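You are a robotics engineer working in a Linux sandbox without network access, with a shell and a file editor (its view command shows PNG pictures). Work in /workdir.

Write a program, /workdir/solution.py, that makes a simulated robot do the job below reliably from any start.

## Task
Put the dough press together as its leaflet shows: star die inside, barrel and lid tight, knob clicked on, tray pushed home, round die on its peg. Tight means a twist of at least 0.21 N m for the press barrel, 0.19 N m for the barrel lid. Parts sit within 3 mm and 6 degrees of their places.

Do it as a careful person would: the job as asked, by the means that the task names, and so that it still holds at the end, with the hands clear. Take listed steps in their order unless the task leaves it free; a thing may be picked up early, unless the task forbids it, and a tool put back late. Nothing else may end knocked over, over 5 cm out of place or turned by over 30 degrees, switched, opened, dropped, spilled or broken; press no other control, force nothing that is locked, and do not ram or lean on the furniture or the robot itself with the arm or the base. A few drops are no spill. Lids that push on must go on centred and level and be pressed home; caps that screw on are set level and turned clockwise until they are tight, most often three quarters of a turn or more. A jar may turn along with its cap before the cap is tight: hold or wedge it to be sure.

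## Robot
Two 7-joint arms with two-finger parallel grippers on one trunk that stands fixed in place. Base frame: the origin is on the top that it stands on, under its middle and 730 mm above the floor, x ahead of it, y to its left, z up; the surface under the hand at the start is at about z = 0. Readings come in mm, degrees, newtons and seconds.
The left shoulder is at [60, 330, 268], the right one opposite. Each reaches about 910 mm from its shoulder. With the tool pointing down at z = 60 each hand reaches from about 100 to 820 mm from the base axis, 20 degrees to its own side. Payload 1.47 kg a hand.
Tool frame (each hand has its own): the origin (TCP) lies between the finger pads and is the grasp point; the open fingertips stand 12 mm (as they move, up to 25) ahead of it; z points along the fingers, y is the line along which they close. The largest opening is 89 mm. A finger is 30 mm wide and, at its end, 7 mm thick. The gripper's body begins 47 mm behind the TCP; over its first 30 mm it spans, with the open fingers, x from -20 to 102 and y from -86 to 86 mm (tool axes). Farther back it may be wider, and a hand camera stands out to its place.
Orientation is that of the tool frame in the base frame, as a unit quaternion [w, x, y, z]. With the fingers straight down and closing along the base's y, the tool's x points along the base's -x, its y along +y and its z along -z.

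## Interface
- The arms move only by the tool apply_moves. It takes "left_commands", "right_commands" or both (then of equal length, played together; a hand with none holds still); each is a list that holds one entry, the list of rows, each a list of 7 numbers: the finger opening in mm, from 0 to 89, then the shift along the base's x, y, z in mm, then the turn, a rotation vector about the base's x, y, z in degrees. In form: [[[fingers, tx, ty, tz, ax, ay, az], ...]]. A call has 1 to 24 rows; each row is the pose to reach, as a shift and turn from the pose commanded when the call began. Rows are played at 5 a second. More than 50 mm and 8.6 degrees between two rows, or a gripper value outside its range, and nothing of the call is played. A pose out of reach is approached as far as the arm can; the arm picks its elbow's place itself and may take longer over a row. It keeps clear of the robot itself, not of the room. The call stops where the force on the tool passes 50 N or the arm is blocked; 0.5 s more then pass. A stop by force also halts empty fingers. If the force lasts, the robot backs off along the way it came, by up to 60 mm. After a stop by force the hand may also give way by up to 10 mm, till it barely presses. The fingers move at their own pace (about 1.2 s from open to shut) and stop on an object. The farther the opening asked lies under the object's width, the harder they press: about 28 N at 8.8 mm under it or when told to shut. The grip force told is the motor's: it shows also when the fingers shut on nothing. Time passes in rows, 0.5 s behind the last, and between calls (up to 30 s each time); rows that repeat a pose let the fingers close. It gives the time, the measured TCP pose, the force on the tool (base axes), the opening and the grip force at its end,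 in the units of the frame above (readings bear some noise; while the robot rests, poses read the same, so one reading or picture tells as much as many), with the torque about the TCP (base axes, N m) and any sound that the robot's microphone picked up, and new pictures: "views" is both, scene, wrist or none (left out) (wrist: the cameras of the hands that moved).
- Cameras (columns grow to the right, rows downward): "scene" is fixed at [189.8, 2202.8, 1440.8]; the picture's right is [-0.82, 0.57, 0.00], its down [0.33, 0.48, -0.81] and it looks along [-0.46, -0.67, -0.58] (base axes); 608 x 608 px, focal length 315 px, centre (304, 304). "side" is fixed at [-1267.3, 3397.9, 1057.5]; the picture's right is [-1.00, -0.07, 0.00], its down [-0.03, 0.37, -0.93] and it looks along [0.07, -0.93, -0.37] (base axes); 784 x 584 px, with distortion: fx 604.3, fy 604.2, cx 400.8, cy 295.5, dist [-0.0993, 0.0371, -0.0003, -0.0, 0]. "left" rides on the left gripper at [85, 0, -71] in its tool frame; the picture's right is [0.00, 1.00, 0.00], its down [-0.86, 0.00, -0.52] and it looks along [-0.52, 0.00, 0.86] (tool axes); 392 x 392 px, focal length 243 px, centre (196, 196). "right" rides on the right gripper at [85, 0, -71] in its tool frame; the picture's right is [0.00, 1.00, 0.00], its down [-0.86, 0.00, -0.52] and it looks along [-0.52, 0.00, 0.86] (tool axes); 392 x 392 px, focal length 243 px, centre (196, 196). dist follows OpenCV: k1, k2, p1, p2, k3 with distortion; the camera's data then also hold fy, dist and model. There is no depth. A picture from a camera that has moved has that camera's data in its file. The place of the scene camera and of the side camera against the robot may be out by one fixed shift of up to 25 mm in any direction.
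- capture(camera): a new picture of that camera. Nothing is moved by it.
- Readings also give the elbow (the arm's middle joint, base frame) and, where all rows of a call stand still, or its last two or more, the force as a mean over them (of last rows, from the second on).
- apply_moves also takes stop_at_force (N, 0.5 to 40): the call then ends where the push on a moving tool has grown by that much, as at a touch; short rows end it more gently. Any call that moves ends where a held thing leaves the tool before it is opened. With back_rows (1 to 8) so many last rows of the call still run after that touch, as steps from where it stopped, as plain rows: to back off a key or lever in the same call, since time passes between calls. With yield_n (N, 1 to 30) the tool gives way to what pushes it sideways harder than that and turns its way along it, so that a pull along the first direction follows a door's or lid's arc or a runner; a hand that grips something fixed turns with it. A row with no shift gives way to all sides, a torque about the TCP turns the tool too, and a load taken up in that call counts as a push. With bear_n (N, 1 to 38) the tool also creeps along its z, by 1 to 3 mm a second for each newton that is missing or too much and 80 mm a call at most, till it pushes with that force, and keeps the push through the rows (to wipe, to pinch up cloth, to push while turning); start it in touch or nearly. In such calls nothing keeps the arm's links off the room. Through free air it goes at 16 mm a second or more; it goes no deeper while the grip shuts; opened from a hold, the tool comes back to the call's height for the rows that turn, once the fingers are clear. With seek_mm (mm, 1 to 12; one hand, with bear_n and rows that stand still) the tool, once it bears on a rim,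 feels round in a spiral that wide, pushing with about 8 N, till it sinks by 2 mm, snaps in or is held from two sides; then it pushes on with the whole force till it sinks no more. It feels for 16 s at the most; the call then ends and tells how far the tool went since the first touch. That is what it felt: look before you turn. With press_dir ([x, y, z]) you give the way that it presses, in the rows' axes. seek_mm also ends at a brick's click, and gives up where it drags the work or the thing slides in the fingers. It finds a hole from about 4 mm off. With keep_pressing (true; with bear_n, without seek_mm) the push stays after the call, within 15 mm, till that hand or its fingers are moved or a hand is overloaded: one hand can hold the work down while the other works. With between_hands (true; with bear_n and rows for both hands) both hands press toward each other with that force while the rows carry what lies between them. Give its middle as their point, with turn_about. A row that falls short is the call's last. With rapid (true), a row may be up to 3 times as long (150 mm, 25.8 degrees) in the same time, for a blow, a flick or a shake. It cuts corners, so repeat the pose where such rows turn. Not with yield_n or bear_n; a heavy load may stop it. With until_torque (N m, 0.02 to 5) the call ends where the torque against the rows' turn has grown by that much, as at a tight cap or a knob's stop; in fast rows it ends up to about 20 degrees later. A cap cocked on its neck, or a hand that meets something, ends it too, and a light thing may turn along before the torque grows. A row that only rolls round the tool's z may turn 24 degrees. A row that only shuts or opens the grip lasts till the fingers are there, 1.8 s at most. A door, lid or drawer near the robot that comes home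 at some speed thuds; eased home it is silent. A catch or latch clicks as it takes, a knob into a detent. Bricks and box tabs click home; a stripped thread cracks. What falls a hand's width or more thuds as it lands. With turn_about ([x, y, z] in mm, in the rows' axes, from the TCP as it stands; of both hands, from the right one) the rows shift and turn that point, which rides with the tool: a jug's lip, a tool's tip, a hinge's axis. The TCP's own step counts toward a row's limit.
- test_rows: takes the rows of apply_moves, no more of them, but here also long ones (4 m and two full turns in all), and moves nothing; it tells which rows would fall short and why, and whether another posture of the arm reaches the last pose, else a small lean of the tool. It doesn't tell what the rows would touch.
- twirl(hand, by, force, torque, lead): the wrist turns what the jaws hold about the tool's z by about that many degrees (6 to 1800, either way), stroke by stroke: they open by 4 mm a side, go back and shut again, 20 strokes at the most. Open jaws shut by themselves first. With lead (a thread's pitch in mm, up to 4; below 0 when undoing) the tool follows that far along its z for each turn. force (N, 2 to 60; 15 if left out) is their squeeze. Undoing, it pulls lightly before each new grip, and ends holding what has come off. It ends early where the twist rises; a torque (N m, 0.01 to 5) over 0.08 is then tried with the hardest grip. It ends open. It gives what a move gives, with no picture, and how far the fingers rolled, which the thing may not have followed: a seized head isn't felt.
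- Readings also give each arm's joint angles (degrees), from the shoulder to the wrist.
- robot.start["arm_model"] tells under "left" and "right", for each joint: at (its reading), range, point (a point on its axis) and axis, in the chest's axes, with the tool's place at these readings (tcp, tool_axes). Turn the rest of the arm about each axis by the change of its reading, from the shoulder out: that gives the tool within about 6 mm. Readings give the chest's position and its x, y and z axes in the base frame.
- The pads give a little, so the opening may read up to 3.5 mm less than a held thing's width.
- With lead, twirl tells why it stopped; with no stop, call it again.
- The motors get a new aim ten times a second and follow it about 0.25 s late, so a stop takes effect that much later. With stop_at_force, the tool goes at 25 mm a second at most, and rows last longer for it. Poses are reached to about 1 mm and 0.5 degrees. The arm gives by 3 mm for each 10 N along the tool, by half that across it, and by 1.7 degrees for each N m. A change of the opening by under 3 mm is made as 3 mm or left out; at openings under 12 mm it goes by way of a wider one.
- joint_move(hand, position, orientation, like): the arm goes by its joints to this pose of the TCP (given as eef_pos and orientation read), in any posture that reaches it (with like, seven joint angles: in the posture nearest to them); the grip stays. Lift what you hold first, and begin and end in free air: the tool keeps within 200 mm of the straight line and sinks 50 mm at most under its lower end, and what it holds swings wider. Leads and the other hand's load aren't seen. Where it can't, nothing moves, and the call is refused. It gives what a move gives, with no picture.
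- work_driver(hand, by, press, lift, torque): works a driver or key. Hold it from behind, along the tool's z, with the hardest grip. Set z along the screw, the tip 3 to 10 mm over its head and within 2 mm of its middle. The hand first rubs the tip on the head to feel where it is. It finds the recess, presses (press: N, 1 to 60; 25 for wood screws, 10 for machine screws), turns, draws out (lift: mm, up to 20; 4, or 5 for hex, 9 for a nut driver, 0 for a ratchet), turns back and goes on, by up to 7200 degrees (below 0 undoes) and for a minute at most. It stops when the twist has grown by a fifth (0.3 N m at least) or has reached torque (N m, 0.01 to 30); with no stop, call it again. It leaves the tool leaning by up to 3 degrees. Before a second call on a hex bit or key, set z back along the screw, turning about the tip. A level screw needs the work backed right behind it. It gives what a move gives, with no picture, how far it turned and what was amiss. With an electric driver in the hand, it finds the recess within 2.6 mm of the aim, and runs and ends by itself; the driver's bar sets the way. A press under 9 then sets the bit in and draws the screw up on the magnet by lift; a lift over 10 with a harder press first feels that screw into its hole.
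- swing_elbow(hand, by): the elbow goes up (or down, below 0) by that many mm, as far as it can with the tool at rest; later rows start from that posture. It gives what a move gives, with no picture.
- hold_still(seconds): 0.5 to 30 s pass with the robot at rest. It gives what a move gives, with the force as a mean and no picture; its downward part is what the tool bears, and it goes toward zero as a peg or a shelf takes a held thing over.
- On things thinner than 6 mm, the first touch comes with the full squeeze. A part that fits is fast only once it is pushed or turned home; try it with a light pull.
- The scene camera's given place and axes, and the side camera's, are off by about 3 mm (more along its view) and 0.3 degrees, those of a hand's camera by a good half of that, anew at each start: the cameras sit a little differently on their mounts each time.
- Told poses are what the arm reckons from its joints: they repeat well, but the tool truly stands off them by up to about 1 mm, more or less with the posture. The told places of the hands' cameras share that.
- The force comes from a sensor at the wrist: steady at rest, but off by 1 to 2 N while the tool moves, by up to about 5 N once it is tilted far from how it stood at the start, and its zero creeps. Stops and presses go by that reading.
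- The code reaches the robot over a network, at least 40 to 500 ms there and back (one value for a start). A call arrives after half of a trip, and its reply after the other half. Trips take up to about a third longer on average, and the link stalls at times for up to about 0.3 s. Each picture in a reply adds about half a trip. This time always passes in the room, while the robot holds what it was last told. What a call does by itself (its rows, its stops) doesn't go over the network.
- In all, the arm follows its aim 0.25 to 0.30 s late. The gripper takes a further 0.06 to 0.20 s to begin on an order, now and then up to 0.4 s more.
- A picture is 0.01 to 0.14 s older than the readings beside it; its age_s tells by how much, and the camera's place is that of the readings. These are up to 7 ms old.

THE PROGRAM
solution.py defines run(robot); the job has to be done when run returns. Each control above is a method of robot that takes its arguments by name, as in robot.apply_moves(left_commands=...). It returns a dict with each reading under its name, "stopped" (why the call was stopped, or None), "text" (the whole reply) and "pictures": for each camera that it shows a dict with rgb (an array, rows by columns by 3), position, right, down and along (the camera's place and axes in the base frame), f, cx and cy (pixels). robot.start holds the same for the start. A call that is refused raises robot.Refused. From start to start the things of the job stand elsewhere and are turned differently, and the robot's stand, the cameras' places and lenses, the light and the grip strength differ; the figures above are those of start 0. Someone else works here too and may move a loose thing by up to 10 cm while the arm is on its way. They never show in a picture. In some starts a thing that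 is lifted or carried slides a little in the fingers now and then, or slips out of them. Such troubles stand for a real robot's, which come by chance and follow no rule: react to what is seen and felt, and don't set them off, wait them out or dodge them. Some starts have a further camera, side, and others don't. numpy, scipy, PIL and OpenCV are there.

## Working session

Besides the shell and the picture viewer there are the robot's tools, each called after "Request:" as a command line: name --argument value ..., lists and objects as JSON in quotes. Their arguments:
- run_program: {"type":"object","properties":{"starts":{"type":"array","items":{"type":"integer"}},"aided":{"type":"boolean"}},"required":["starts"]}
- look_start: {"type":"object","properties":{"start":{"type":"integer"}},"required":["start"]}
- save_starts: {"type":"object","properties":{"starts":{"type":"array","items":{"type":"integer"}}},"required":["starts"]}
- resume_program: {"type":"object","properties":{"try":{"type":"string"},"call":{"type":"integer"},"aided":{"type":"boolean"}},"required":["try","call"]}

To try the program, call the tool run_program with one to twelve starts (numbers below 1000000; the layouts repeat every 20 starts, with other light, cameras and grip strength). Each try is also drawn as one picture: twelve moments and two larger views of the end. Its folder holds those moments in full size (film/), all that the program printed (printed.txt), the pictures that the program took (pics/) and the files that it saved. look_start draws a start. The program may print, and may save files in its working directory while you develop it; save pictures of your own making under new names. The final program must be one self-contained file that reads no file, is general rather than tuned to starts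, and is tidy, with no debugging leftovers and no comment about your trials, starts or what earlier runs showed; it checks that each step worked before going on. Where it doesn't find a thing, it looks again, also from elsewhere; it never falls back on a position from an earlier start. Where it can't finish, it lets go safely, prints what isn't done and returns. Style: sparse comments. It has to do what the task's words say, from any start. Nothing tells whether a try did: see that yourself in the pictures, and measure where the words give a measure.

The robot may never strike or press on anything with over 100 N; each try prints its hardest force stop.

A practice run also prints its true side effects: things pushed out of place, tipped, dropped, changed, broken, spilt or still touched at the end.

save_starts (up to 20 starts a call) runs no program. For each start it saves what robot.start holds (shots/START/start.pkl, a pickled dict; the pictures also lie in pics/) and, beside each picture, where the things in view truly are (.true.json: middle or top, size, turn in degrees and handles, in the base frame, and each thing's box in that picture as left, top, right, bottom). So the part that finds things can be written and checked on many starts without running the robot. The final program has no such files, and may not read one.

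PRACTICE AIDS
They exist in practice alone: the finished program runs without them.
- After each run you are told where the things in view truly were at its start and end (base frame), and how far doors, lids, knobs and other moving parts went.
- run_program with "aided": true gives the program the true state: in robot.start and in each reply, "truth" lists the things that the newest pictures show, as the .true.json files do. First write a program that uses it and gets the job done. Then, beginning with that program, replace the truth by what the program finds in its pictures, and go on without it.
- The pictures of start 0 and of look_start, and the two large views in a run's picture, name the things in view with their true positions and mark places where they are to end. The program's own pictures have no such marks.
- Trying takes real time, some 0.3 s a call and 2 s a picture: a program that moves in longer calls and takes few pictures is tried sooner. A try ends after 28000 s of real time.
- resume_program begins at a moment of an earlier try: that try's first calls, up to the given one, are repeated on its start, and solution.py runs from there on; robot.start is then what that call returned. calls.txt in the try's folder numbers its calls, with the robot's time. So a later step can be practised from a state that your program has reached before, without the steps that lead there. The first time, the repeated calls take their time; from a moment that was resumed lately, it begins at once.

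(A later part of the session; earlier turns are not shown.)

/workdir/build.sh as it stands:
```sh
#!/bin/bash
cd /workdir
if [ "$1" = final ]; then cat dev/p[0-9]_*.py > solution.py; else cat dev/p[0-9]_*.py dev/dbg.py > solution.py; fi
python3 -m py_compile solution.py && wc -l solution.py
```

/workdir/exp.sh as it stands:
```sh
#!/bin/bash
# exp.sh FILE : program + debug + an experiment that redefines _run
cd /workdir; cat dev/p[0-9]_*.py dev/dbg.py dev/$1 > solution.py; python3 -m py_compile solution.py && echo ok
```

```bash
cd /workdir/dev && ls -la && cat build.sh exp.sh && wc -l p*.py dbg.py && cat p0*.py p1*.py
```

```text
total 695412
drwxr-xr-x  2 agent agent      4096 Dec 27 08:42 .
drwxr-xr-x 11 agent agent      4096 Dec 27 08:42 ..
-rw-r--r--  1 agent agent      2050 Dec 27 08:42 common.py
-rw-r--r--  1 agent agent 588930798 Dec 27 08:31 data.pkl
-rw-r--r--  1 agent agent      2894 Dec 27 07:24 dbg.py
-rw-r--r--  1 agent agent 122971476 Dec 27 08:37 drops.pkl
-rw-r--r--  1 agent agent       697 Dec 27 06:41 e1.py
-rw-r--r--  1 agent agent      1648 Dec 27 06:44 e2.py
-rw-r--r--  1 agent agent      3637 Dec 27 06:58 e3.py
-rw-r--r--  1 agent agent      1902 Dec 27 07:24 feas.py
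-rw-r--r--  1 agent agent       838 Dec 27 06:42 geo.py
-rw-r--r--  1 agent agent      2703 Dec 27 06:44 kin0.py
-rw-r--r--  1 agent agent      2117 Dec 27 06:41 lib0.py
-rw-r--r--  1 agent agent       500 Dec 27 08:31 mkdata.py
-rw-r--r--  1 agent agent       666 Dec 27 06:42 mont.py
-rw-r--r--  1 agent agent      1968 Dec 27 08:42 p0_head.py
-rw-r--r--  1 agent agent      4195 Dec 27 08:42 p1_shapes.py
-rw-r--r--  1 agent agent      5645 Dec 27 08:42 p2_vision.py
-rw-r--r--  1 agent agent      8297 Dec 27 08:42 p3_arm.py
-rw-r--r--  1 agent agent     10969 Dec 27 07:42 p4_motion.py
-rw-r--r--  1 agent agent      8531 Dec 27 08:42 p5_find.py
-rw-r--r--  1 agent agent     14246 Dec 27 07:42 p6_hands.py
-rw-r--r--  1 agent agent      7652 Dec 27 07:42 p7_job.py
-rw-r--r--  1 agent agent      3051 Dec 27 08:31 refit.py
-rw-r--r--  1 agent agent      1085 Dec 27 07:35 rep.py
-rw-r--r--  1 agent agent       815 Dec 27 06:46 shots.py
-rw-r--r--  1 agent agent      1115 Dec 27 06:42 t1.py
-rw-r--r--  1 agent agent       973 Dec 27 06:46 t2.py
-rw-r--r--  1 agent agent      2176 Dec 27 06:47 t3.py
-rw-r--r--  1 agent agent      1519 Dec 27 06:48 t4.py
-rw-r--r--  1 agent agent      1507 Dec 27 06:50 t5.py
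-rw-r--r--  1 agent agent      2162 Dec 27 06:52 t6.py
-rw-r--r--  1 agent agent      2332 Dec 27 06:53 t7.py
-rw-r--r--  1 agent agent      1044 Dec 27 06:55 t8.py
-rw-r--r--  1 agent agent       956 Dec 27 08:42 t9.py
-rw-r--r--  1 agent agent      1700 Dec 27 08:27 x1.py
-rw-r--r--  1 agent agent      1385 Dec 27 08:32 x2.pycat: build.sh: No such file or directory
cat: exp.sh: No such file or directory
```

```bash
cd /workdir/dev && cat p2*.py p3*.py
```

```text
# Vision

HUES = {"red": (2, 11), "orange": (22, 9), "yellow": (45, 11), "green": (133, 25),
        "blue": (222, 14), "purple": (265, 18)}


@dataclass
class Blob:
    """beside: which outline points have another colour next to them; hidden: the share of the outline out of view."""
    area: int
    centre: np.ndarray
    outline: np.ndarray
    beside: np.ndarray
    hidden: float


class View:
    """One wrist picture: its camera, its coloured blobs and their sub-pixel outlines."""

    def __init__(self, picture, tool, opening, fix=None):
        axes = np.array([picture["right"], picture["down"], picture["along"]], float).T
        self.told = Pose(np.array(picture["position"], float), Rotation.from_matrix(axes).as_matrix())
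        self.camera = self.told * fix if fix else self.told
        self.f, self.middle = float(picture["f"]), np.array([picture["cx"], picture["cy"]]) - 0.5
        self.tool = tool
        rgb = np.asarray(picture["rgb"], np.float32)[..., :3]
        top = rgb.max(2)
        grey = rgb[(top - rgb.min(2) < 0.3 * top) & (top > 50) & (top < 250)]
        if len(grey) > 500:
            rgb = rgb / np.median(grey / grey.mean(1, keepdims=True), 0) * (160 / np.percentile(grey, 70))
        self.rgb = cv2.GaussianBlur(rgb.astype(np.float32), (0, 0), 0.7)
        self.hue, self.saturation, self.value = cv2.split(cv2.cvtColor(self.rgb, cv2.COLOR_RGB2HSV))
        self.coloured = (self.saturation > 0.3) & (self.saturation * self.value > 16)
        self.blind = self.finger_mask(opening)
        self.cache = {}

    def project(self, points, camera=None):
        c = camera or self.camera
        d = (np.asarray(points, float) - c.p) @ c.R
        return self.middle + self.f * d[..., :2] / np.maximum(d[..., 2:], 8.0)

    def ray(self, pixel):
        way = self.camera.R @ np.r_[(pixel - self.middle) / self.f, 1]
        return way / norm(way)

    def on_level(self, pixel, z):
        way = self.ray(pixel)
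        return self.camera.p + way * (z - self.camera.p[2]) / min(way[2], -0.02)

    def scale(self, point):
        """Millimetres to a pixel at this point."""
        return norm(point - self.camera.p) / self.f

    def paint(self, pieces):
        mask = np.zeros(self.hue.shape, np.uint8)
        for piece in pieces:
            hull = cv2.convexHull(np.clip(self.project(piece), -4000, 4000).astype(np.float32))
            cv2.fillConvexPoly(mask, np.round(hull * 8).astype(np.int32), 1, shift=3)
        return mask > 0

    def finger_mask(self, opening):
        tip, g = tip_reach(opening), opening / 2
        pieces = [slab(-16, 16, g, g + 8, tip - 15, tip), slab(-16, 16, g, g + 15, tip - 52, tip - 13),
                  slab(-16, 16, g - 3, g + 25, tip - 75, tip - 45), slab(-9, 9, g, g + 48, tip - 90, tip - 55)]
        near = self.paint([self.tool.at(p * [1, s, 1]) for p in pieces for s in (1, -1)])
        near = cv2.dilate(near.astype(np.uint8), np.ones((17, 17), np.uint8)) > 0
        dark = (self.value < 62) & (self.saturation * self.value < 14)
        mask = (near & dark).astype(np.uint8)
        mask = cv2.dilate(cv2.morphologyEx(mask, cv2.MORPH_OPEN, np.ones((3, 3), np.uint8)), np.ones((9, 9), np.uint8))
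        mask[:3], mask[-14:], mask[:, :3], mask[:, -3:] = 1, 1, 1, 1
        return mask > 0

    def mask(self, colour):
        hue, spread = HUES[colour]
        return self.coloured & (np.abs(wrap(self.hue - hue)) < spread)

    def blobs(self, colour):
        if colour not in self.cache:
            mask = cv2.morphologyEx(self.mask(colour).astype(np.uint8), cv2.MORPH_OPEN, np.ones((3, 3), np.uint8))
            contours, _ = cv2.findContours(mask, cv2.RETR_EXTERNAL, cv2.CHAIN_APPROX_NONE)
            self.cache[colour] = [self.blob(c[:, 0]) for c in contours if cv2.contourArea(c) >= 30]
        return self.cache[colour]

    def blob(self, contour):
        points = contour.astype(float)
        moments = cv2.moments(contour)
        centre = np.array([moments["m10"], moments["m01"]]) / moments["m00"]
        along = np.roll(points, -3, 0) - np.roll(points, 3, 0)
        out = np.c_[-along[:, 1], along[:, 0]] / np.maximum(norm(along), 1e-6)[:, None]
        steps = np.arange(-4.0, 3.6, 0.5)
        line = points[:, None] + steps[:, None] * out[:, None]
        rgb = np.stack([map_coordinates(self.rgb[..., k], [line[..., 1], line[..., 0]], order=1, mode="nearest")
                        for k in range(3)], -1)
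        chroma = rgb - rgb.mean(-1, keepdims=True)
        inner, outer = chroma[:, :4].mean(1), chroma[:, -2:].mean(1)
        contrast = norm(inner - outer)
        level = np.einsum("nsk,nk->ns", chroma - outer[:, None], inner - outer) / np.maximum(contrast, 1)[:, None] ** 2
        edge = steps[3] + 0.5 * (np.clip((level[:, 3:] - 0.2) / 0.6, 0, 1).sum(1) - 0.5)
        seen = ~self.blind[contour[:, 1], contour[:, 0]]
        good = seen & (contrast > 8)
        return Blob(int(moments["m00"]), centre, (points + edge[:, None] * out)[good], norm(outer[good]) > 20,
                    1 - seen.mean())

    def misfit(self, pixels, pieces, camera=None):
        """Signed distance, in pixels, from the silhouette of these pieces."""
        best = np.full(len(pixels), np.inf)
        for piece in pieces:
            flat = self.project(piece, camera)
            hull = flat[cv2.convexHull(flat.astype(np.float32), returnPoints=False)[:, 0]]
            edges = np.roll(hull, -1, 0) - hull
            normals = np.c_[edges[:, 1], -edges[:, 0]] / np.maximum(norm(edges), 1e-9)[:, None]
            best = np.minimum(best, (pixels @ normals.T - (hull * normals).sum(1)).max(1))
        return best


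# Kinematics and clearance

# Balls that cover the right arm at its zero readings, from its foot: link, x, y, z, radius
ARM_BALLS = np.array([
    (0, 0, 0, 200, 52), (0, 0, 15, 267, 62), (1, 0, 85, 267, 58), (1, 0, 85, 330, 52), (1, 0, 60, 385, 52),
    (1, 0, 10, 420, 55), (2, 0, 0, 470, 50), (2, 25, 5, 520, 52), (2, 52, 15, 560, 56), (3, 52, -75, 560, 59),
    (3, 25, -85, 610, 38), (3, 0, -70, 650, 38), (3, -25, 0, 640, 46), (3, -25, 0, 680, 47), (3, -25, 0, 725, 46),
    (4, -25, 0, 775, 44), (4, -25, -35, 815, 40), (4, -25, -70, 855, 36), (4, -25, -70, 904, 45),
    (5, -25, 0, 904, 42), (5, -65, 0, 905, 48), (5, -101, 0, 895, 44), (5, -101, 0, 945, 42),
    (5, -101, 0, 985, 40)], float)
GRIPPER_BALLS = np.array([(0, 0, -5, 42), (0, 50, -55, 40), (0, -50, -55, 40), (0, 0, -90, 55), (0, 0, -150, 48),
                          (90, 0, -84, 28), (-46, 0, -98, 27)], float)
# The camera post between the arms
POST_FOOT = [lathe((54, 0), (54, 62)), lathe((40, 62), (40, 90)), slab(-100, 70, -25, 25, 88, 107)]
POST = [-22, 0, 107], [-120, 0, 800], 34
LINK = np.r_[ARM_BALLS[:, 0], np.full(len(GRIPPER_BALLS), 7)].astype(int)
RADII = np.r_[ARM_BALLS[:, 4], GRIPPER_BALLS[:, 3]]


def hand_balls(opening):
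    """Balls that cover the gripper and its camera in the tool frame: x, y, z, radius."""
    tip, g = tip_reach(opening), opening / 2
    side = [(x, g + 3.5, tip - z, 3.8) for x in (-12, -4, 4, 12) for z in (4, 11)]
    side += [(x, g + 7.5, tip - z, 8) for x in (-8, 8) for z in (21, 33, 45)]
    side += [(0, g + 16, tip - 50, 11), (0, g + 27, tip - 64, 11), (0, g + 38, tip - 80, 11), (0, g + 24, -80, 12),
             (3, 27, -75, 27), (0, 15, -102, 37), (0, 8, -135, 41), (0, 48, -168, 13)]
    side += [(x, y, -58, 12) for x in (-10, 17) for y in (13, 39)]
    middle = [(0, 0, -166, 42), (-46, 0, -98, 26), (90, 0, -84, 25), (58, 0, -110, 14)]
    return np.array(side + [(x, -y, z, r) for x, y, z, r in side] + middle, float)


class Arm:
    def __init__(self, start, hand):
        model = start["arm_model"][hand]
        chest = Pose(np.array(start["chest position"], float), np.array(start["chest axes"], float).T)
        self.low, self.high = np.array(model["range"], float).T
        self.set_axes(chest.at(model["point"]), np.array(model["axis"], float) @ chest.R.T)
        tool_axes = Rotation.from_matrix(chest.R @ np.array(model["tool_axes"], float).T).as_matrix()
        R, t = (a[0] for a in self.frames(-np.array(model["at"], float)))
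        self.set_axes(np.einsum("jab,jb->ja", R, self.point) + t, np.einsum("jab,jb->ja", R, self.axis))
        self.tcp = Pose(t[6], R[6]) * Pose(chest.at(model["tcp"]), tool_axes)
        self.foot = self.point[0] * [1, 1, 0]
        self.inward = -np.sign(self.foot[1])
        self.centres = np.vstack([ARM_BALLS[:, 1:4] * [1, self.inward, 1] + self.foot, self.tcp.at(GRIPPER_BALLS[:, :3])])

    def set_axes(self, point, axis):
        self.point, self.axis = point, axis / norm(axis)[:, None]
        self.skew = np.array([np.cross(np.eye(3), a) for a in self.axis])

    def frames(self, q):
        q = np.radians(np.atleast_2d(q))[..., None, None]
        steps = np.eye(3) + np.sin(q) * self.skew + (1 - np.cos(q)) * (self.skew @ self.skew)
        moves = self.point - np.einsum("njab,jb->nja", steps, self.point)
        R, t = [steps[:, 0]], [moves[:, 0]]
        for j in range(1, 7):
            t.append(t[-1] + np.einsum("nab,nb->na", R[-1], moves[:, j]))
            R.append(R[-1] @ steps[:, j])
        return np.stack(R, 1), np.stack(t, 1)

    def tool(self, q):
        R, t = self.frames(q)
        return R[:, 6] @ self.tcp.p + t[:, 6], R[:, 6] @ self.tcp.R

    def balls(self, q):
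        R, t = self.frames(q)
        link = np.minimum(LINK, 6)
        return np.einsum("nmab,mb->nma", R[:, link], self.centres) + t[:, link]

    def seed(self, p, swivel):
        q = np.tile([0.0, -5, 0, 125, 0, 60, 0], (len(p), 1))
        q[:, 0] = self.inward * np.degrees(np.arctan2(*(p - self.foot)[:, 1::-1].T)) - swivel
        q[:, 2] = swivel
        return q

    def solve(self, p, axes, q, rounds=25):
        """Joint angles for many poses at once, the third joint kept as in q; and which were reached."""
        q, free = np.array(q, float), [0, 1, 3, 4, 5]
        for _ in range(rounds):
            R, t = self.frames(q)
            at, z = R[:, 6] @ self.tcp.p + t[:, 6], R[:, 6] @ self.tcp.R[:, 2]
            error = np.concatenate([(p - at) / 300, axes[:, :, 2] - z], 1)
            if np.abs(error).max() < 3e-4:
                break
            spin = np.einsum("njab,jb->nja", R[:, free], self.axis[free])
            pivot = np.einsum("njab,jb->nja", R[:, free], self.point[free]) + t[:, free]
            J = np.concatenate([np.cross(spin, at[:, None] - pivot) / 300, np.cross(spin, z[:, None])], 2)
            step = np.linalg.solve(J @ J.transpose(0, 2, 1) + 5e-4 * np.eye(5), J @ error[..., None])[..., 0]
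            q[:, free] += np.degrees(step / np.maximum(1, np.abs(step).max(1, keepdims=True) / 0.5))
            q[:, :6] = np.clip(q[:, :6], self.low[:6], self.high[:6])
        now = self.tool(q)[1]
        roll = np.degrees(np.arctan2((axes[:, :, 0] * now[:, :, 1]).sum(1), (axes[:, :, 0] * now[:, :, 0]).sum(1)))
        q[:, 6] = wrap(q[:, 6] + roll * np.sign(self.axis[6] @ self.tcp.R[:, 2]))
        return q, norm(error) < 3e-3

    def strain(self, q):
        """How awkward a posture is."""
        room = np.minimum(q - self.low, self.high - q)
        return (np.maximum(0, 35 - room) ** 2).sum(1) / 150 + 100 * (room.min(1) < 7) \
            + np.abs(q[:, 2]) / 60 + np.maximum(0, 25 - np.abs(q[:, 5])) / 5 + (np.abs(q[:, 4]) / 90) ** 2 \
            + np.maximum(0, -q[:, 1] - 45) / 10 + np.maximum(0, 45 - q[:, 3]) / 10


def solid_distance(points, pose, pieces):
    """Distance to convex pieces, each taken as its bounding box cut by its bounding cylinder."""
    local = (points - pose.p) @ pose.R
    radial = norm(local[..., :2])
    best = np.inf
    for piece in pieces:
        low, high = piece.min(0), piece.max(0)
        d = np.maximum(low - local, local - high)
        box = norm(np.maximum(d, 0)) + np.minimum(d.max(-1), 0)
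        r = radial - norm(piece[:, :2]).max()
        tube = np.hypot(np.maximum(r, 0), np.maximum(d[..., 2], 0)) + np.minimum(np.maximum(r, d[..., 2]), 0)
        best = np.minimum(best, np.maximum(box, tube))
    return best


def rod_distance(points, a, b, radius):
    a, b = np.asarray(a, float), np.asarray(b, float)
    share = np.clip((points - a) @ (b - a) / ((b - a) @ (b - a)), 0, 1)
    return norm(points - a - share[..., None] * (b - a)) - radius


class Bench:
    """What is known of the table: the stand, the leaflet and where each part is."""

    def __init__(self):
        self.stand = None
        self.leaflet = None
        self.parts = {}

    def leaflet_distance(self, points):
        if self.leaflet is not None:
            (x, y, z), half = np.moveaxis(points - self.leaflet.p, -1, 0), 220
        else:
            foot = 420 if self.stand is None else self.stand.p[0] + 90
            (x, y, z), half = np.moveaxis(points - foot * X, -1, 0), 2000
        d = np.stack([(LEAN * z - x) / np.hypot(1, LEAN) - 8, np.abs(y) - half, z - 268], -1)
        return norm(np.maximum(d, 0)) + np.minimum(d.max(-1), 0)

    def room_distance(self, points):
        """Distance to the walls, the leaflet and the camera post."""
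        front, right = (630, -490) if self.stand is None else self.stand.p[:2] + [371, -575]
        walls = np.minimum(front - points[..., 0], points[..., 1] - right)
        post = np.minimum(solid_distance(points, upright(), POST_FOOT), rod_distance(points, *POST))
        return np.minimum(np.minimum(walls, post), self.leaflet_distance(points))

    def clutter_distance(self, points, skip=()):
        """Distance to the stand, the parts and the kit next door."""
        if self.stand is None:
            return points[..., 2] - 150
        best = solid_distance(points, self.stand, STAND + FITTINGS)
        for name, pose in self.parts.items():
            if name not in skip:
                best = np.minimum(best, solid_distance(points, pose, PARTS[name].pieces))
        return np.minimum(best, solid_distance(points, self.stand, NEXT_KIT))
```

```bash
cd /workdir && ls && cat build.sh exp.sh lg.sh && cd dev && cat p0*.py p1*.py p4*.py
```

```text
__pycache__
build.sh
dev
dev_bak1
dev_bak2
exp.sh
lg.sh
pics
runs
shots
solution.py
start0
v
#!/bin/bash
cd /workdir
if [ "$1" = final ]; then cat dev/p[0-9]_*.py > solution.py; else cat dev/p[0-9]_*.py dev/dbg.py > solution.py; fi
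python3 -m py_compile solution.py && wc -l solution.py
#!/bin/bash
# exp.sh FILE : program + debug + an experiment that redefines _run
cd /workdir; cat dev/p[0-9]_*.py dev/dbg.py dev/$1 > solution.py; python3 -m py_compile solution.py && echo ok
#!/bin/bash
# lg.sh RUNPREFIX PATTERN
cd /workdir
for d in runs/$1*; do echo "== $d"; grep -E "$2" $d/log.txt | sed -E 's/seen_in_hand<//; s/: the force on the tool changed.*//; s/ q\[[^]]*\]//; s/look<//; s/ M\[[^]]*\]//; s/np.float64//g' | cut -c1-${3:-220}; done
"""Assemble the dough press in the leaflet's order, guided by the two wrist cameras and by touch."""
import itertools
from dataclasses import dataclass

import cv2
import numpy as np
from scipy.ndimage import map_coordinates
from scipy.optimize import least_squares
from scipy.spatial.transform import Rotation

X, Y, Z = np.eye(3)
HANDS = ("left", "right")
DOWN = np.diag([-1.0, 1.0, -1.0])
CAMERA_AT = np.array([85.0, 0.0, -71.0])
CAMERA_ALONG = np.array([-0.515, 0.0, 0.857])


class Trouble(Exception):
    """A step went wrong; it may be tried again."""


class Awkward(Trouble):
    """A part can't be taken as needed where it is."""


class Missing(Trouble):
    """A part is nowhere to be seen."""


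def turn(axis, degrees):
    return Rotation.from_rotvec(np.radians(degrees) * np.asarray(axis, float)).as_matrix()


def rotvec(R):
    return np.degrees(Rotation.from_matrix(R).as_rotvec())


def norm(v):
    return np.linalg.norm(v, axis=-1)


def heading(v):
    return float(np.degrees(np.arctan2(v[1], v[0])))


def wrap(angle, period=360.0):
    return (angle + period / 2) % period - period / 2


def tip_reach(opening):
    """How far the fingertips stand ahead of the TCP."""
    return float(np.interp(opening, [0, 12, 25, 43, 56, 70, 89], [24.2, 25.0, 25.0, 23.8, 21.5, 18.4, 12.4]))


@dataclass
class Pose:
    p: np.ndarray
    R: np.ndarray

    def __mul__(self, other):
        return Pose(self.at(other.p), self.R @ other.R)

    def at(self, points):
        return np.asarray(points, float) @ self.R.T + self.p

    def inverse(self):
        return Pose(-self.p @ self.R, self.R.T)

    def shifted(self, by):
        return Pose(self.p + by, self.R)

    def backed(self, by):
        return self.shifted(-by * self.R[:, 2])

    @property
    def tilt(self):
        return float(np.degrees(np.arccos(np.clip(self.R[2, 2], -1, 1))))


def upright(x=0.0, y=0.0, yaw=0.0, z=0.0):
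    return Pose(np.array([x, y, z], float), turn(Z, yaw))


# Shapes, each a list of convex pieces in the part's own frame (origin under its foot, z up)

def lathe(*rings):
    a = np.linspace(0, 2 * np.pi, 40, endpoint=False)
    return np.vstack([np.c_[r * np.cos(a), r * np.sin(a), np.full(len(a), z)] for r, z in rings])


def slab(x0, x1, y0, y1, z0, z1, corner=0.0):
    points = []
    for k, (x, y) in enumerate([(x1 - corner, y1 - corner), (x0 + corner, y1 - corner),
                                (x0 + corner, y0 + corner), (x1 - corner, y0 + corner)]):
        for a in np.radians(90 * k + np.linspace(0, 90, 4 if corner else 1)):
            points += [[x + corner * np.cos(a), y + corner * np.sin(a), z] for z in (z0, z1)]
    return np.array(points)


def spokes(*radii):
    return np.stack([lathe((r, 0))[::2] for r in np.linspace(*radii, 12)], 1)


@dataclass
class Part:
    """lies: the tilts at which it can rest; face: its flat top; cavity: lines across the rim of its open side."""
    colour: str
    pieces: list
    width: float
    height: float
    lies: tuple
    face: np.ndarray = None
    cavity: np.ndarray = None

    @property
    def middle(self):
        return self.height / 2 * Z

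    def at(self, pose):
        return [pose.at(piece) for piece in self.pieces]

    def resting(self, R):
        """Its pose on the table, turned so, with its middle over the origin."""
        return Pose(-R @ self.middle * [1, 1, 0] - (np.vstack(self.pieces) @ R[2]).min() * Z, R)


STAR_DIE, BARREL, PLUNGER, LID, KNOB, TRAY, ROUND_DIE = STEPS = (
    "star die", "press barrel", "plunger", "barrel lid", "palm knob", "catch tray", "round die")
DIE = [lathe((20.6, 0), (21.2, 11))], 43, 12, (0, 90), lathe((21.2, 11))
PARTS = {
    STAR_DIE: Part("yellow", *DIE),
    BARREL: Part("orange", [lathe((29.4, 0), (29.4, 24)), lathe((23, 10), (23, 85)), lathe((22, 80), (22, 104))],
                 47, 105, (0, 95, 180)),
    PLUNGER: Part("red", [lathe((12, 0), (16.7, 3.7), (17, 15.5)), lathe((5.6, 5), (5.6, 112)),
                          lathe((4, 100), (4, 123), (2, 125))], 12, 125, (0, 96)),
    LID: Part("purple", [lathe((26.2, 0), (27.8, 17), (27.4, 18.5))], 56, 20, (0, 90, 180), lathe((25, 18.5)),
              spokes(26, 16)),
    KNOB: Part("red", [lathe((12, 0), (18, 4), (19.7, 10), (20.2, 15), (19.5, 20), (16.5, 25), (10, 28.3), (3, 30))],
               41, 30, (0, 90, 180), None, spokes(9, 1)),
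    TRAY: Part("yellow", [np.vstack([slab(-57.3, 57.3, -27.8, 27.8, 24, 25, 7.5), slab(-55.2, 55.2, -27.6, 27.6, 0, 1, 7.5)])],
               56, 26, (0, 90, 180), slab(-57.3, 57.3, -27.8, 27.8, 25, 25, 7.5),
               np.array([np.linspace([x, 26 * s, 26], [x, 10 * s, 26], 12) for x in range(-40, 41, 10) for s in (1, -1)])),
    ROUND_DIE: Part("green", *DIE),
}


def resting_poses(name):
    part = PARTS[name]
    turns = [turn(Y, tilt) for tilt in part.lies] + [turn(X, 90)] * (name == TRAY)
    return [part.resting(R) for R in turns]


def nearest_rest(name, pose):
    """The resting pose most like this pose."""
    up = pose.R[2]
    up = np.abs(up * [1, 1, 0]) + up * Z if name == TRAY else np.array([np.hypot(*up[:2]), 0, up[2]])
    return max(resting_poses(name), key=lambda rest: np.abs(rest.R[2, :2]) @ up[:2] + rest.R[2, 2] * up[2])


# The stand's frame: origin on the table under the neck, x toward the leaflet
PLATE_TOP, NECK_TOP, PEG_TOP = 12.0, 87.0, 40.0
PEG = np.array([-30.0, -104.0, 0.0])
STAND = [slab(-83.7, 58.5, -142.7, 74.0, 0.5, 10.2, 4.5), slab(-82.2, 57.0, -141.2, 72.5, 0, 11.7, 3.5),
         slab(-35, 41, -62.2, 63.2, 64.5, 72.1), lathe((25.5, 72), (25.5, NECK_TOP)),
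         slab(-32, 38, 46, 58, 12, 72), slab(-32, 38, -58, -46, 12, 72)]
FITTINGS = [lathe((4, 0), (4, PEG_TOP)) + PEG, slab(-78, 41, 29, 38, 12, 20), slab(-78, 41, -38, -29, 12, 20)]
# Keep-out zone over the other kit on the bench
NEXT_KIT = [slab(-142, -40, 458, 1200, 0, 24), slab(-40, 60, 461, 1200, 0, 62), slab(60, 140, 475, 1200, 0, 138),
            slab(140, 400, 480, 1200, 0, 280)]

# The leaflet's frame: origin under the middle of its foot; it leans back by 30 degrees
LEAN = np.tan(np.radians(30))
LEAFLET_PLAN = np.array([[LEAN * z, y, z] for y in (-152, -48) for z in (14, 75)])


# Motion

CRUISE = 150.0
SWIVELS = (0.0, 25.0, -25.0, 55.0, -55.0)


def other(hand):
    return HANDS[hand == "left"]


def between(ours, theirs):
    """Room between two arms' balls, for many postures of the first."""
    return (norm(ours[:, :, None] - theirs) - RADII[:, None] - RADII).min((1, 2)) - 20


class Mover:
    """Both arms: readings, clearance-checked joint moves and straight moves."""

    def __init__(self, robot, bench):
        self.robot, self.bench = robot, bench
        self.state = dict(robot.start)
        self.arms = {h: Arm(robot.start, h) for h in HANDS}
        self.aim = {h: self.pose(h) for h in HANDS}
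        self.opening = {h: min(89.0, self.width(h)) for h in HANDS}
        self.load = {h: None for h in HANDS}
        self.fix = {h: None for h in HANDS}
        self.parked = set()
        self.random = np.random.default_rng(0)

    def call(self, control, **arguments):
        try:
            reply = getattr(self.robot, control)(**arguments)
        except self.robot.Refused as refusal:
            raise Trouble(f"{control} was refused: {refusal}") from None
        self.state.update(reply)
        return reply

    def pose(self, hand):
        w, x, y, z = self.state[hand + "_orientation"]
        return Pose(np.array(self.state[hand + "_eef_pos"], float), Rotation.from_quat([x, y, z, w]).as_matrix())

    def joints(self, hand):
        return np.array(self.state[hand + "_joint angles"], float)

    def width(self, hand):
        return float(self.state[hand + "_grip_width"])

    def force(self, hand):
        return np.array(self.state[hand + "_force"], float)

    def aimed(self, hand, goal=None):
        """Rows count from the commanded pose, so keep track of it."""
        now = self.pose(hand)
        near = goal is not None and norm(goal.p - now.p) < 2.5 and norm(rotvec(goal.R @ now.R.T)) < 1.5
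        self.aim[hand] = goal if near else now

    def play(self, hand, rows, **options):
        aim, last = self.aim[hand], rows[-1]
        commands = [[float(v) for v in (self.opening[hand], *row)] for row in rows]
        reply = self.call("apply_moves", **{hand + "_commands": [commands]}, **options)
        free = not reply["stopped"] and set(options) <= {"stop_at_force"}
        self.aimed(hand, Pose(aim.p + last[:3], turn(last[3:], 1) @ aim.R) if free else None)
        return reply

    def grip(self, hand, opening):
        self.opening[hand] = opening
        return self.play(hand, [np.zeros(6)] * 2)

    def line(self, hand, goal, step=25.0, **options):
        """Straight move; returns why it stopped early, or None."""
        for _ in range(12):
            now = self.aim[hand]
            way = np.r_[goal.p - now.p, rotvec(goal.R @ now.R.T)]
            count = int(np.ceil(max(norm(way[:3]) / step, norm(way[3:]) / 6, 1)))
            rows = [way * (k + 1) / count for k in range(min(count, 23))]
            stopped = self.play(hand, rows + rows[-1:], **options)["stopped"]
            if stopped or len(rows) == count:
                return stopped
        return "the goal was not reached"

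    def go(self, hand, goal, step=25.0):
        for _ in range(2):
            stopped = self.line(hand, goal, step)
            if stopped:
                raise Trouble(f"the {hand} hand was stopped: {stopped}")
            if norm(self.pose(hand).p - goal.p) < 3:
                return
        raise Trouble(f"the {hand} hand did not get there")

    def look(self, hand):
        self.call("hold_still", seconds=0.5)
        picture = self.call("capture", camera=hand)["pictures"][hand]
        return View(picture, self.pose(hand), self.width(hand), self.fix[hand])

    def tool_balls(self, hand):
        balls = hand_balls(self.width(hand))
        if self.load[hand] is None:
            return balls
        name, grasp = self.load[hand]
        points = grasp.at(np.vstack(PARTS[name].pieces)[::3])
        return np.vstack([balls, np.c_[points, np.full(len(points), 3.0)]])

    def tool_gap(self, poses, balls, skip=()):
        """Room round the gripper at many poses: toward things, and toward the table."""
        centres = np.array([pose.at(balls[:, :3]) for pose in poses])
        gap = np.minimum(self.bench.room_distance(centres), self.bench.clutter_distance(centres, skip))
        for arm in self.arms.values():
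            gap = np.minimum(gap, rod_distance(centres, arm.foot, arm.foot + 260 * Z, 62))
        return (gap - balls[:, 3]).min(1), (centres[..., 2] - balls[:, 3]).min(1)

    def arm_gap(self, hand, q):
        """Room between the arm and the room, itself and both pedestals, at many postures."""
        centres = self.arms[hand].balls(q)
        gap = (self.bench.room_distance(centres) - RADII)[:, (LINK > 0) & (LINK < 7)].min(1)
        forearm = (LINK > 3) & (LINK < 7)
        low = centres[:, forearm]
        gap = np.minimum(gap, (np.minimum(self.bench.clutter_distance(low), low[..., 2]) - RADII[forearm]).min(1))
        a, b = np.nonzero((LINK[:, None] - LINK >= 3) & (LINK[:, None] >= 5) & ~((LINK[:, None] == 7) & (LINK == 4)))
        gap = np.minimum(gap, (norm(centres[:, a] - centres[:, b]) - RADII[a] - RADII[b]).min(1) + 10)
        for side, top, radius in ((hand, 200, 52), (other(hand), 330, 115)):
            foot = self.arms[side].foot
            gap = np.minimum(gap, (rod_distance(centres, foot, foot + top * Z, radius) - RADII)[:, LINK > 3].min(1))
        return gap

    def postures(self, hand, tracks):
        """For tracks of equally many poses: the best first posture of each, and the cost of following it."""
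        arm, count = self.arms[hand], len(tracks)
        p = np.tile([[pose.p for pose in track] for track in tracks], (len(SWIVELS), 1, 1))
        R = np.tile([[pose.R for pose in track] for track in tracks], (len(SWIVELS), 1, 1, 1))
        q, cost, first = arm.seed(p[:, 0], np.repeat(SWIVELS, count)), np.zeros(len(p)), None
        for k in range(p.shape[1]):
            last = q
            q, reached = arm.solve(p[:, k], R[:, k], q, 10 if k else 25)
            gap = self.arm_gap(hand, q)
            cost = np.maximum(cost, arm.strain(q) + np.maximum(0, 70 - gap) ** 2 / 600 + 100 * (~reached | (gap < 8)))
            if k:
                cost += 100 * (np.abs(q - last).max(1) > 70)
            else:
                first = q
        best = cost.reshape(-1, count).argmin(0) * count + np.arange(count)
        return first[best], cost[best]

    def cheapest(self, hand, tracks, extra=0.0):
        """Index, posture and cost of the track that suits this arm best."""
        q, cost = self.postures(hand, tracks)
        cost = cost + extra + np.abs(q - self.joints(hand)).max(1) / 150
        best = int(np.argmin(cost))
        return best, q[best], cost[best]

    def path_gap(self, hand, q):
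        things, table = self.tool_gap([Pose(*pose) for pose in zip(*self.arms[hand].tool(q))], self.tool_balls(hand))
        theirs = self.arms[other(hand)].balls(self.joints(other(hand)))[0]
        return np.min([things, table - CRUISE + 25, self.arm_gap(hand, q), between(self.arms[hand].balls(q), theirs)], 0)

    def detours(self, hand, start, goal):
        """Ways through joint space, the plainest first: straight, over the top, then at random."""
        yield []
        arm, ends = self.arms[hand], np.array([start, goal])
        p, R = arm.tool(ends)
        for lift in (50, 100, 180):
            raised, reached = arm.solve(p + lift * Z, R, ends)
            if reached.all() and np.abs(raised - ends).max() < 60:
                yield from ([raised[1]], [raised[0]], list(raised))
        for spread in np.repeat([8, 15, 25, 40], 120):
            shares = np.sort(self.random.uniform(0, 1, self.random.integers(1, 3)))[:, None]
            vias = start + shares * (goal - start) + self.random.normal(0, spread, (len(shares), 7))
            vias[:, 3] -= self.random.uniform(0, spread)
            vias = np.clip(vias, arm.low + 10, arm.high - 10)
            if self.path_gap(hand, vias).min() >= 22:
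                yield list(vias)

    def route(self, hand, goal):
        start = self.joints(hand)
        ends = self.path_gap(hand, np.array([start, goal]))
        for vias in self.detours(hand, start, goal):
            corners = [start, *vias, goal]
            q = np.vstack([np.linspace(a, b, int(np.abs(a - b).max() / 4) + 2) for a, b in zip(corners, corners[1:])])
            needed = np.minimum(ends[0] - 3 + np.abs(q - start).max(1) / 3, ends[1] - 3 + np.abs(q - goal).max(1) / 3)
            if (self.path_gap(hand, q) >= np.minimum(22, needed)).all():
                return corners[1:]
        raise Trouble(f"no clear way for the {hand} arm")

    def rise(self, hand):
        """Lift straight up till the gripper and its load are at cruising height."""
        lift = CRUISE - self.tool_gap([self.aim[hand]], self.tool_balls(hand))[1][0]
        if lift > 5:
            self.go(hand, self.aim[hand].shifted(lift * Z))

    def follow(self, hand, goal):
        arm = self.arms[hand]
        for corner in self.route(hand, goal):
            start = self.joints(hand)
            legs = int(np.ceil((np.abs(corner - start) / [45, 45, 45, 45, 60, 60, 200]).max() + 1e-6))
            for q in np.linspace(start, corner, legs + 1)[1:]:
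                p, R = (a[0] for a in arm.tool(q))
                x, y, z, w = Rotation.from_matrix(R).as_quat()
                stopped = self.call("joint_move", hand=hand, position=p.tolist(),
                                    orientation=[float(v) for v in (w, x, y, z)], like=q.tolist())["stopped"]
                self.aimed(hand, None if stopped else Pose(p, R))
                if stopped:
                    raise Trouble(f"the {hand} arm was stopped: {stopped}")

    def park(self, hand, posture):
        """Fold the arm away on its own side, clear of the other arm's work under this posture."""
        theirs = self.arms[other(hand)].balls(posture)[0]
        options = np.array([(a, b, 0, d, 0, 180 - d - b - tilt, 0) for a in (40, 20, 0, -15, -35)
                            for b in (-45, -30) for d in (110, 125) for tilt in (0, 20)], float)
        options[:, 6] = np.clip(self.joints(hand)[6], -120, 120)
        options = np.vstack([self.joints(hand), options])
        ours = self.arms[hand].balls(options)
        room = np.min([between(ours, theirs + lift * Z * (LINK > 2)[:, None]) for lift in (-140, -70, 0, 60)], 0)
        if hand in self.parked and room[0] > 40:
            return
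        self.rise(hand)
        p = self.arms[hand].tool(options)[0]
        score = 10 * np.minimum(np.minimum(self.path_gap(hand, options), room), 45) \
            + np.minimum(np.abs(p[:, 1]), 450) - 0.5 * p[:, 0]
        self.follow(hand, options[1 + np.argmax(score[1:])])
        self.parked.add(hand)

    def travel(self, hand, posture):
        self.rise(hand)
        self.park(other(hand), posture)
        self.parked.discard(hand)
        self.follow(hand, posture)
```

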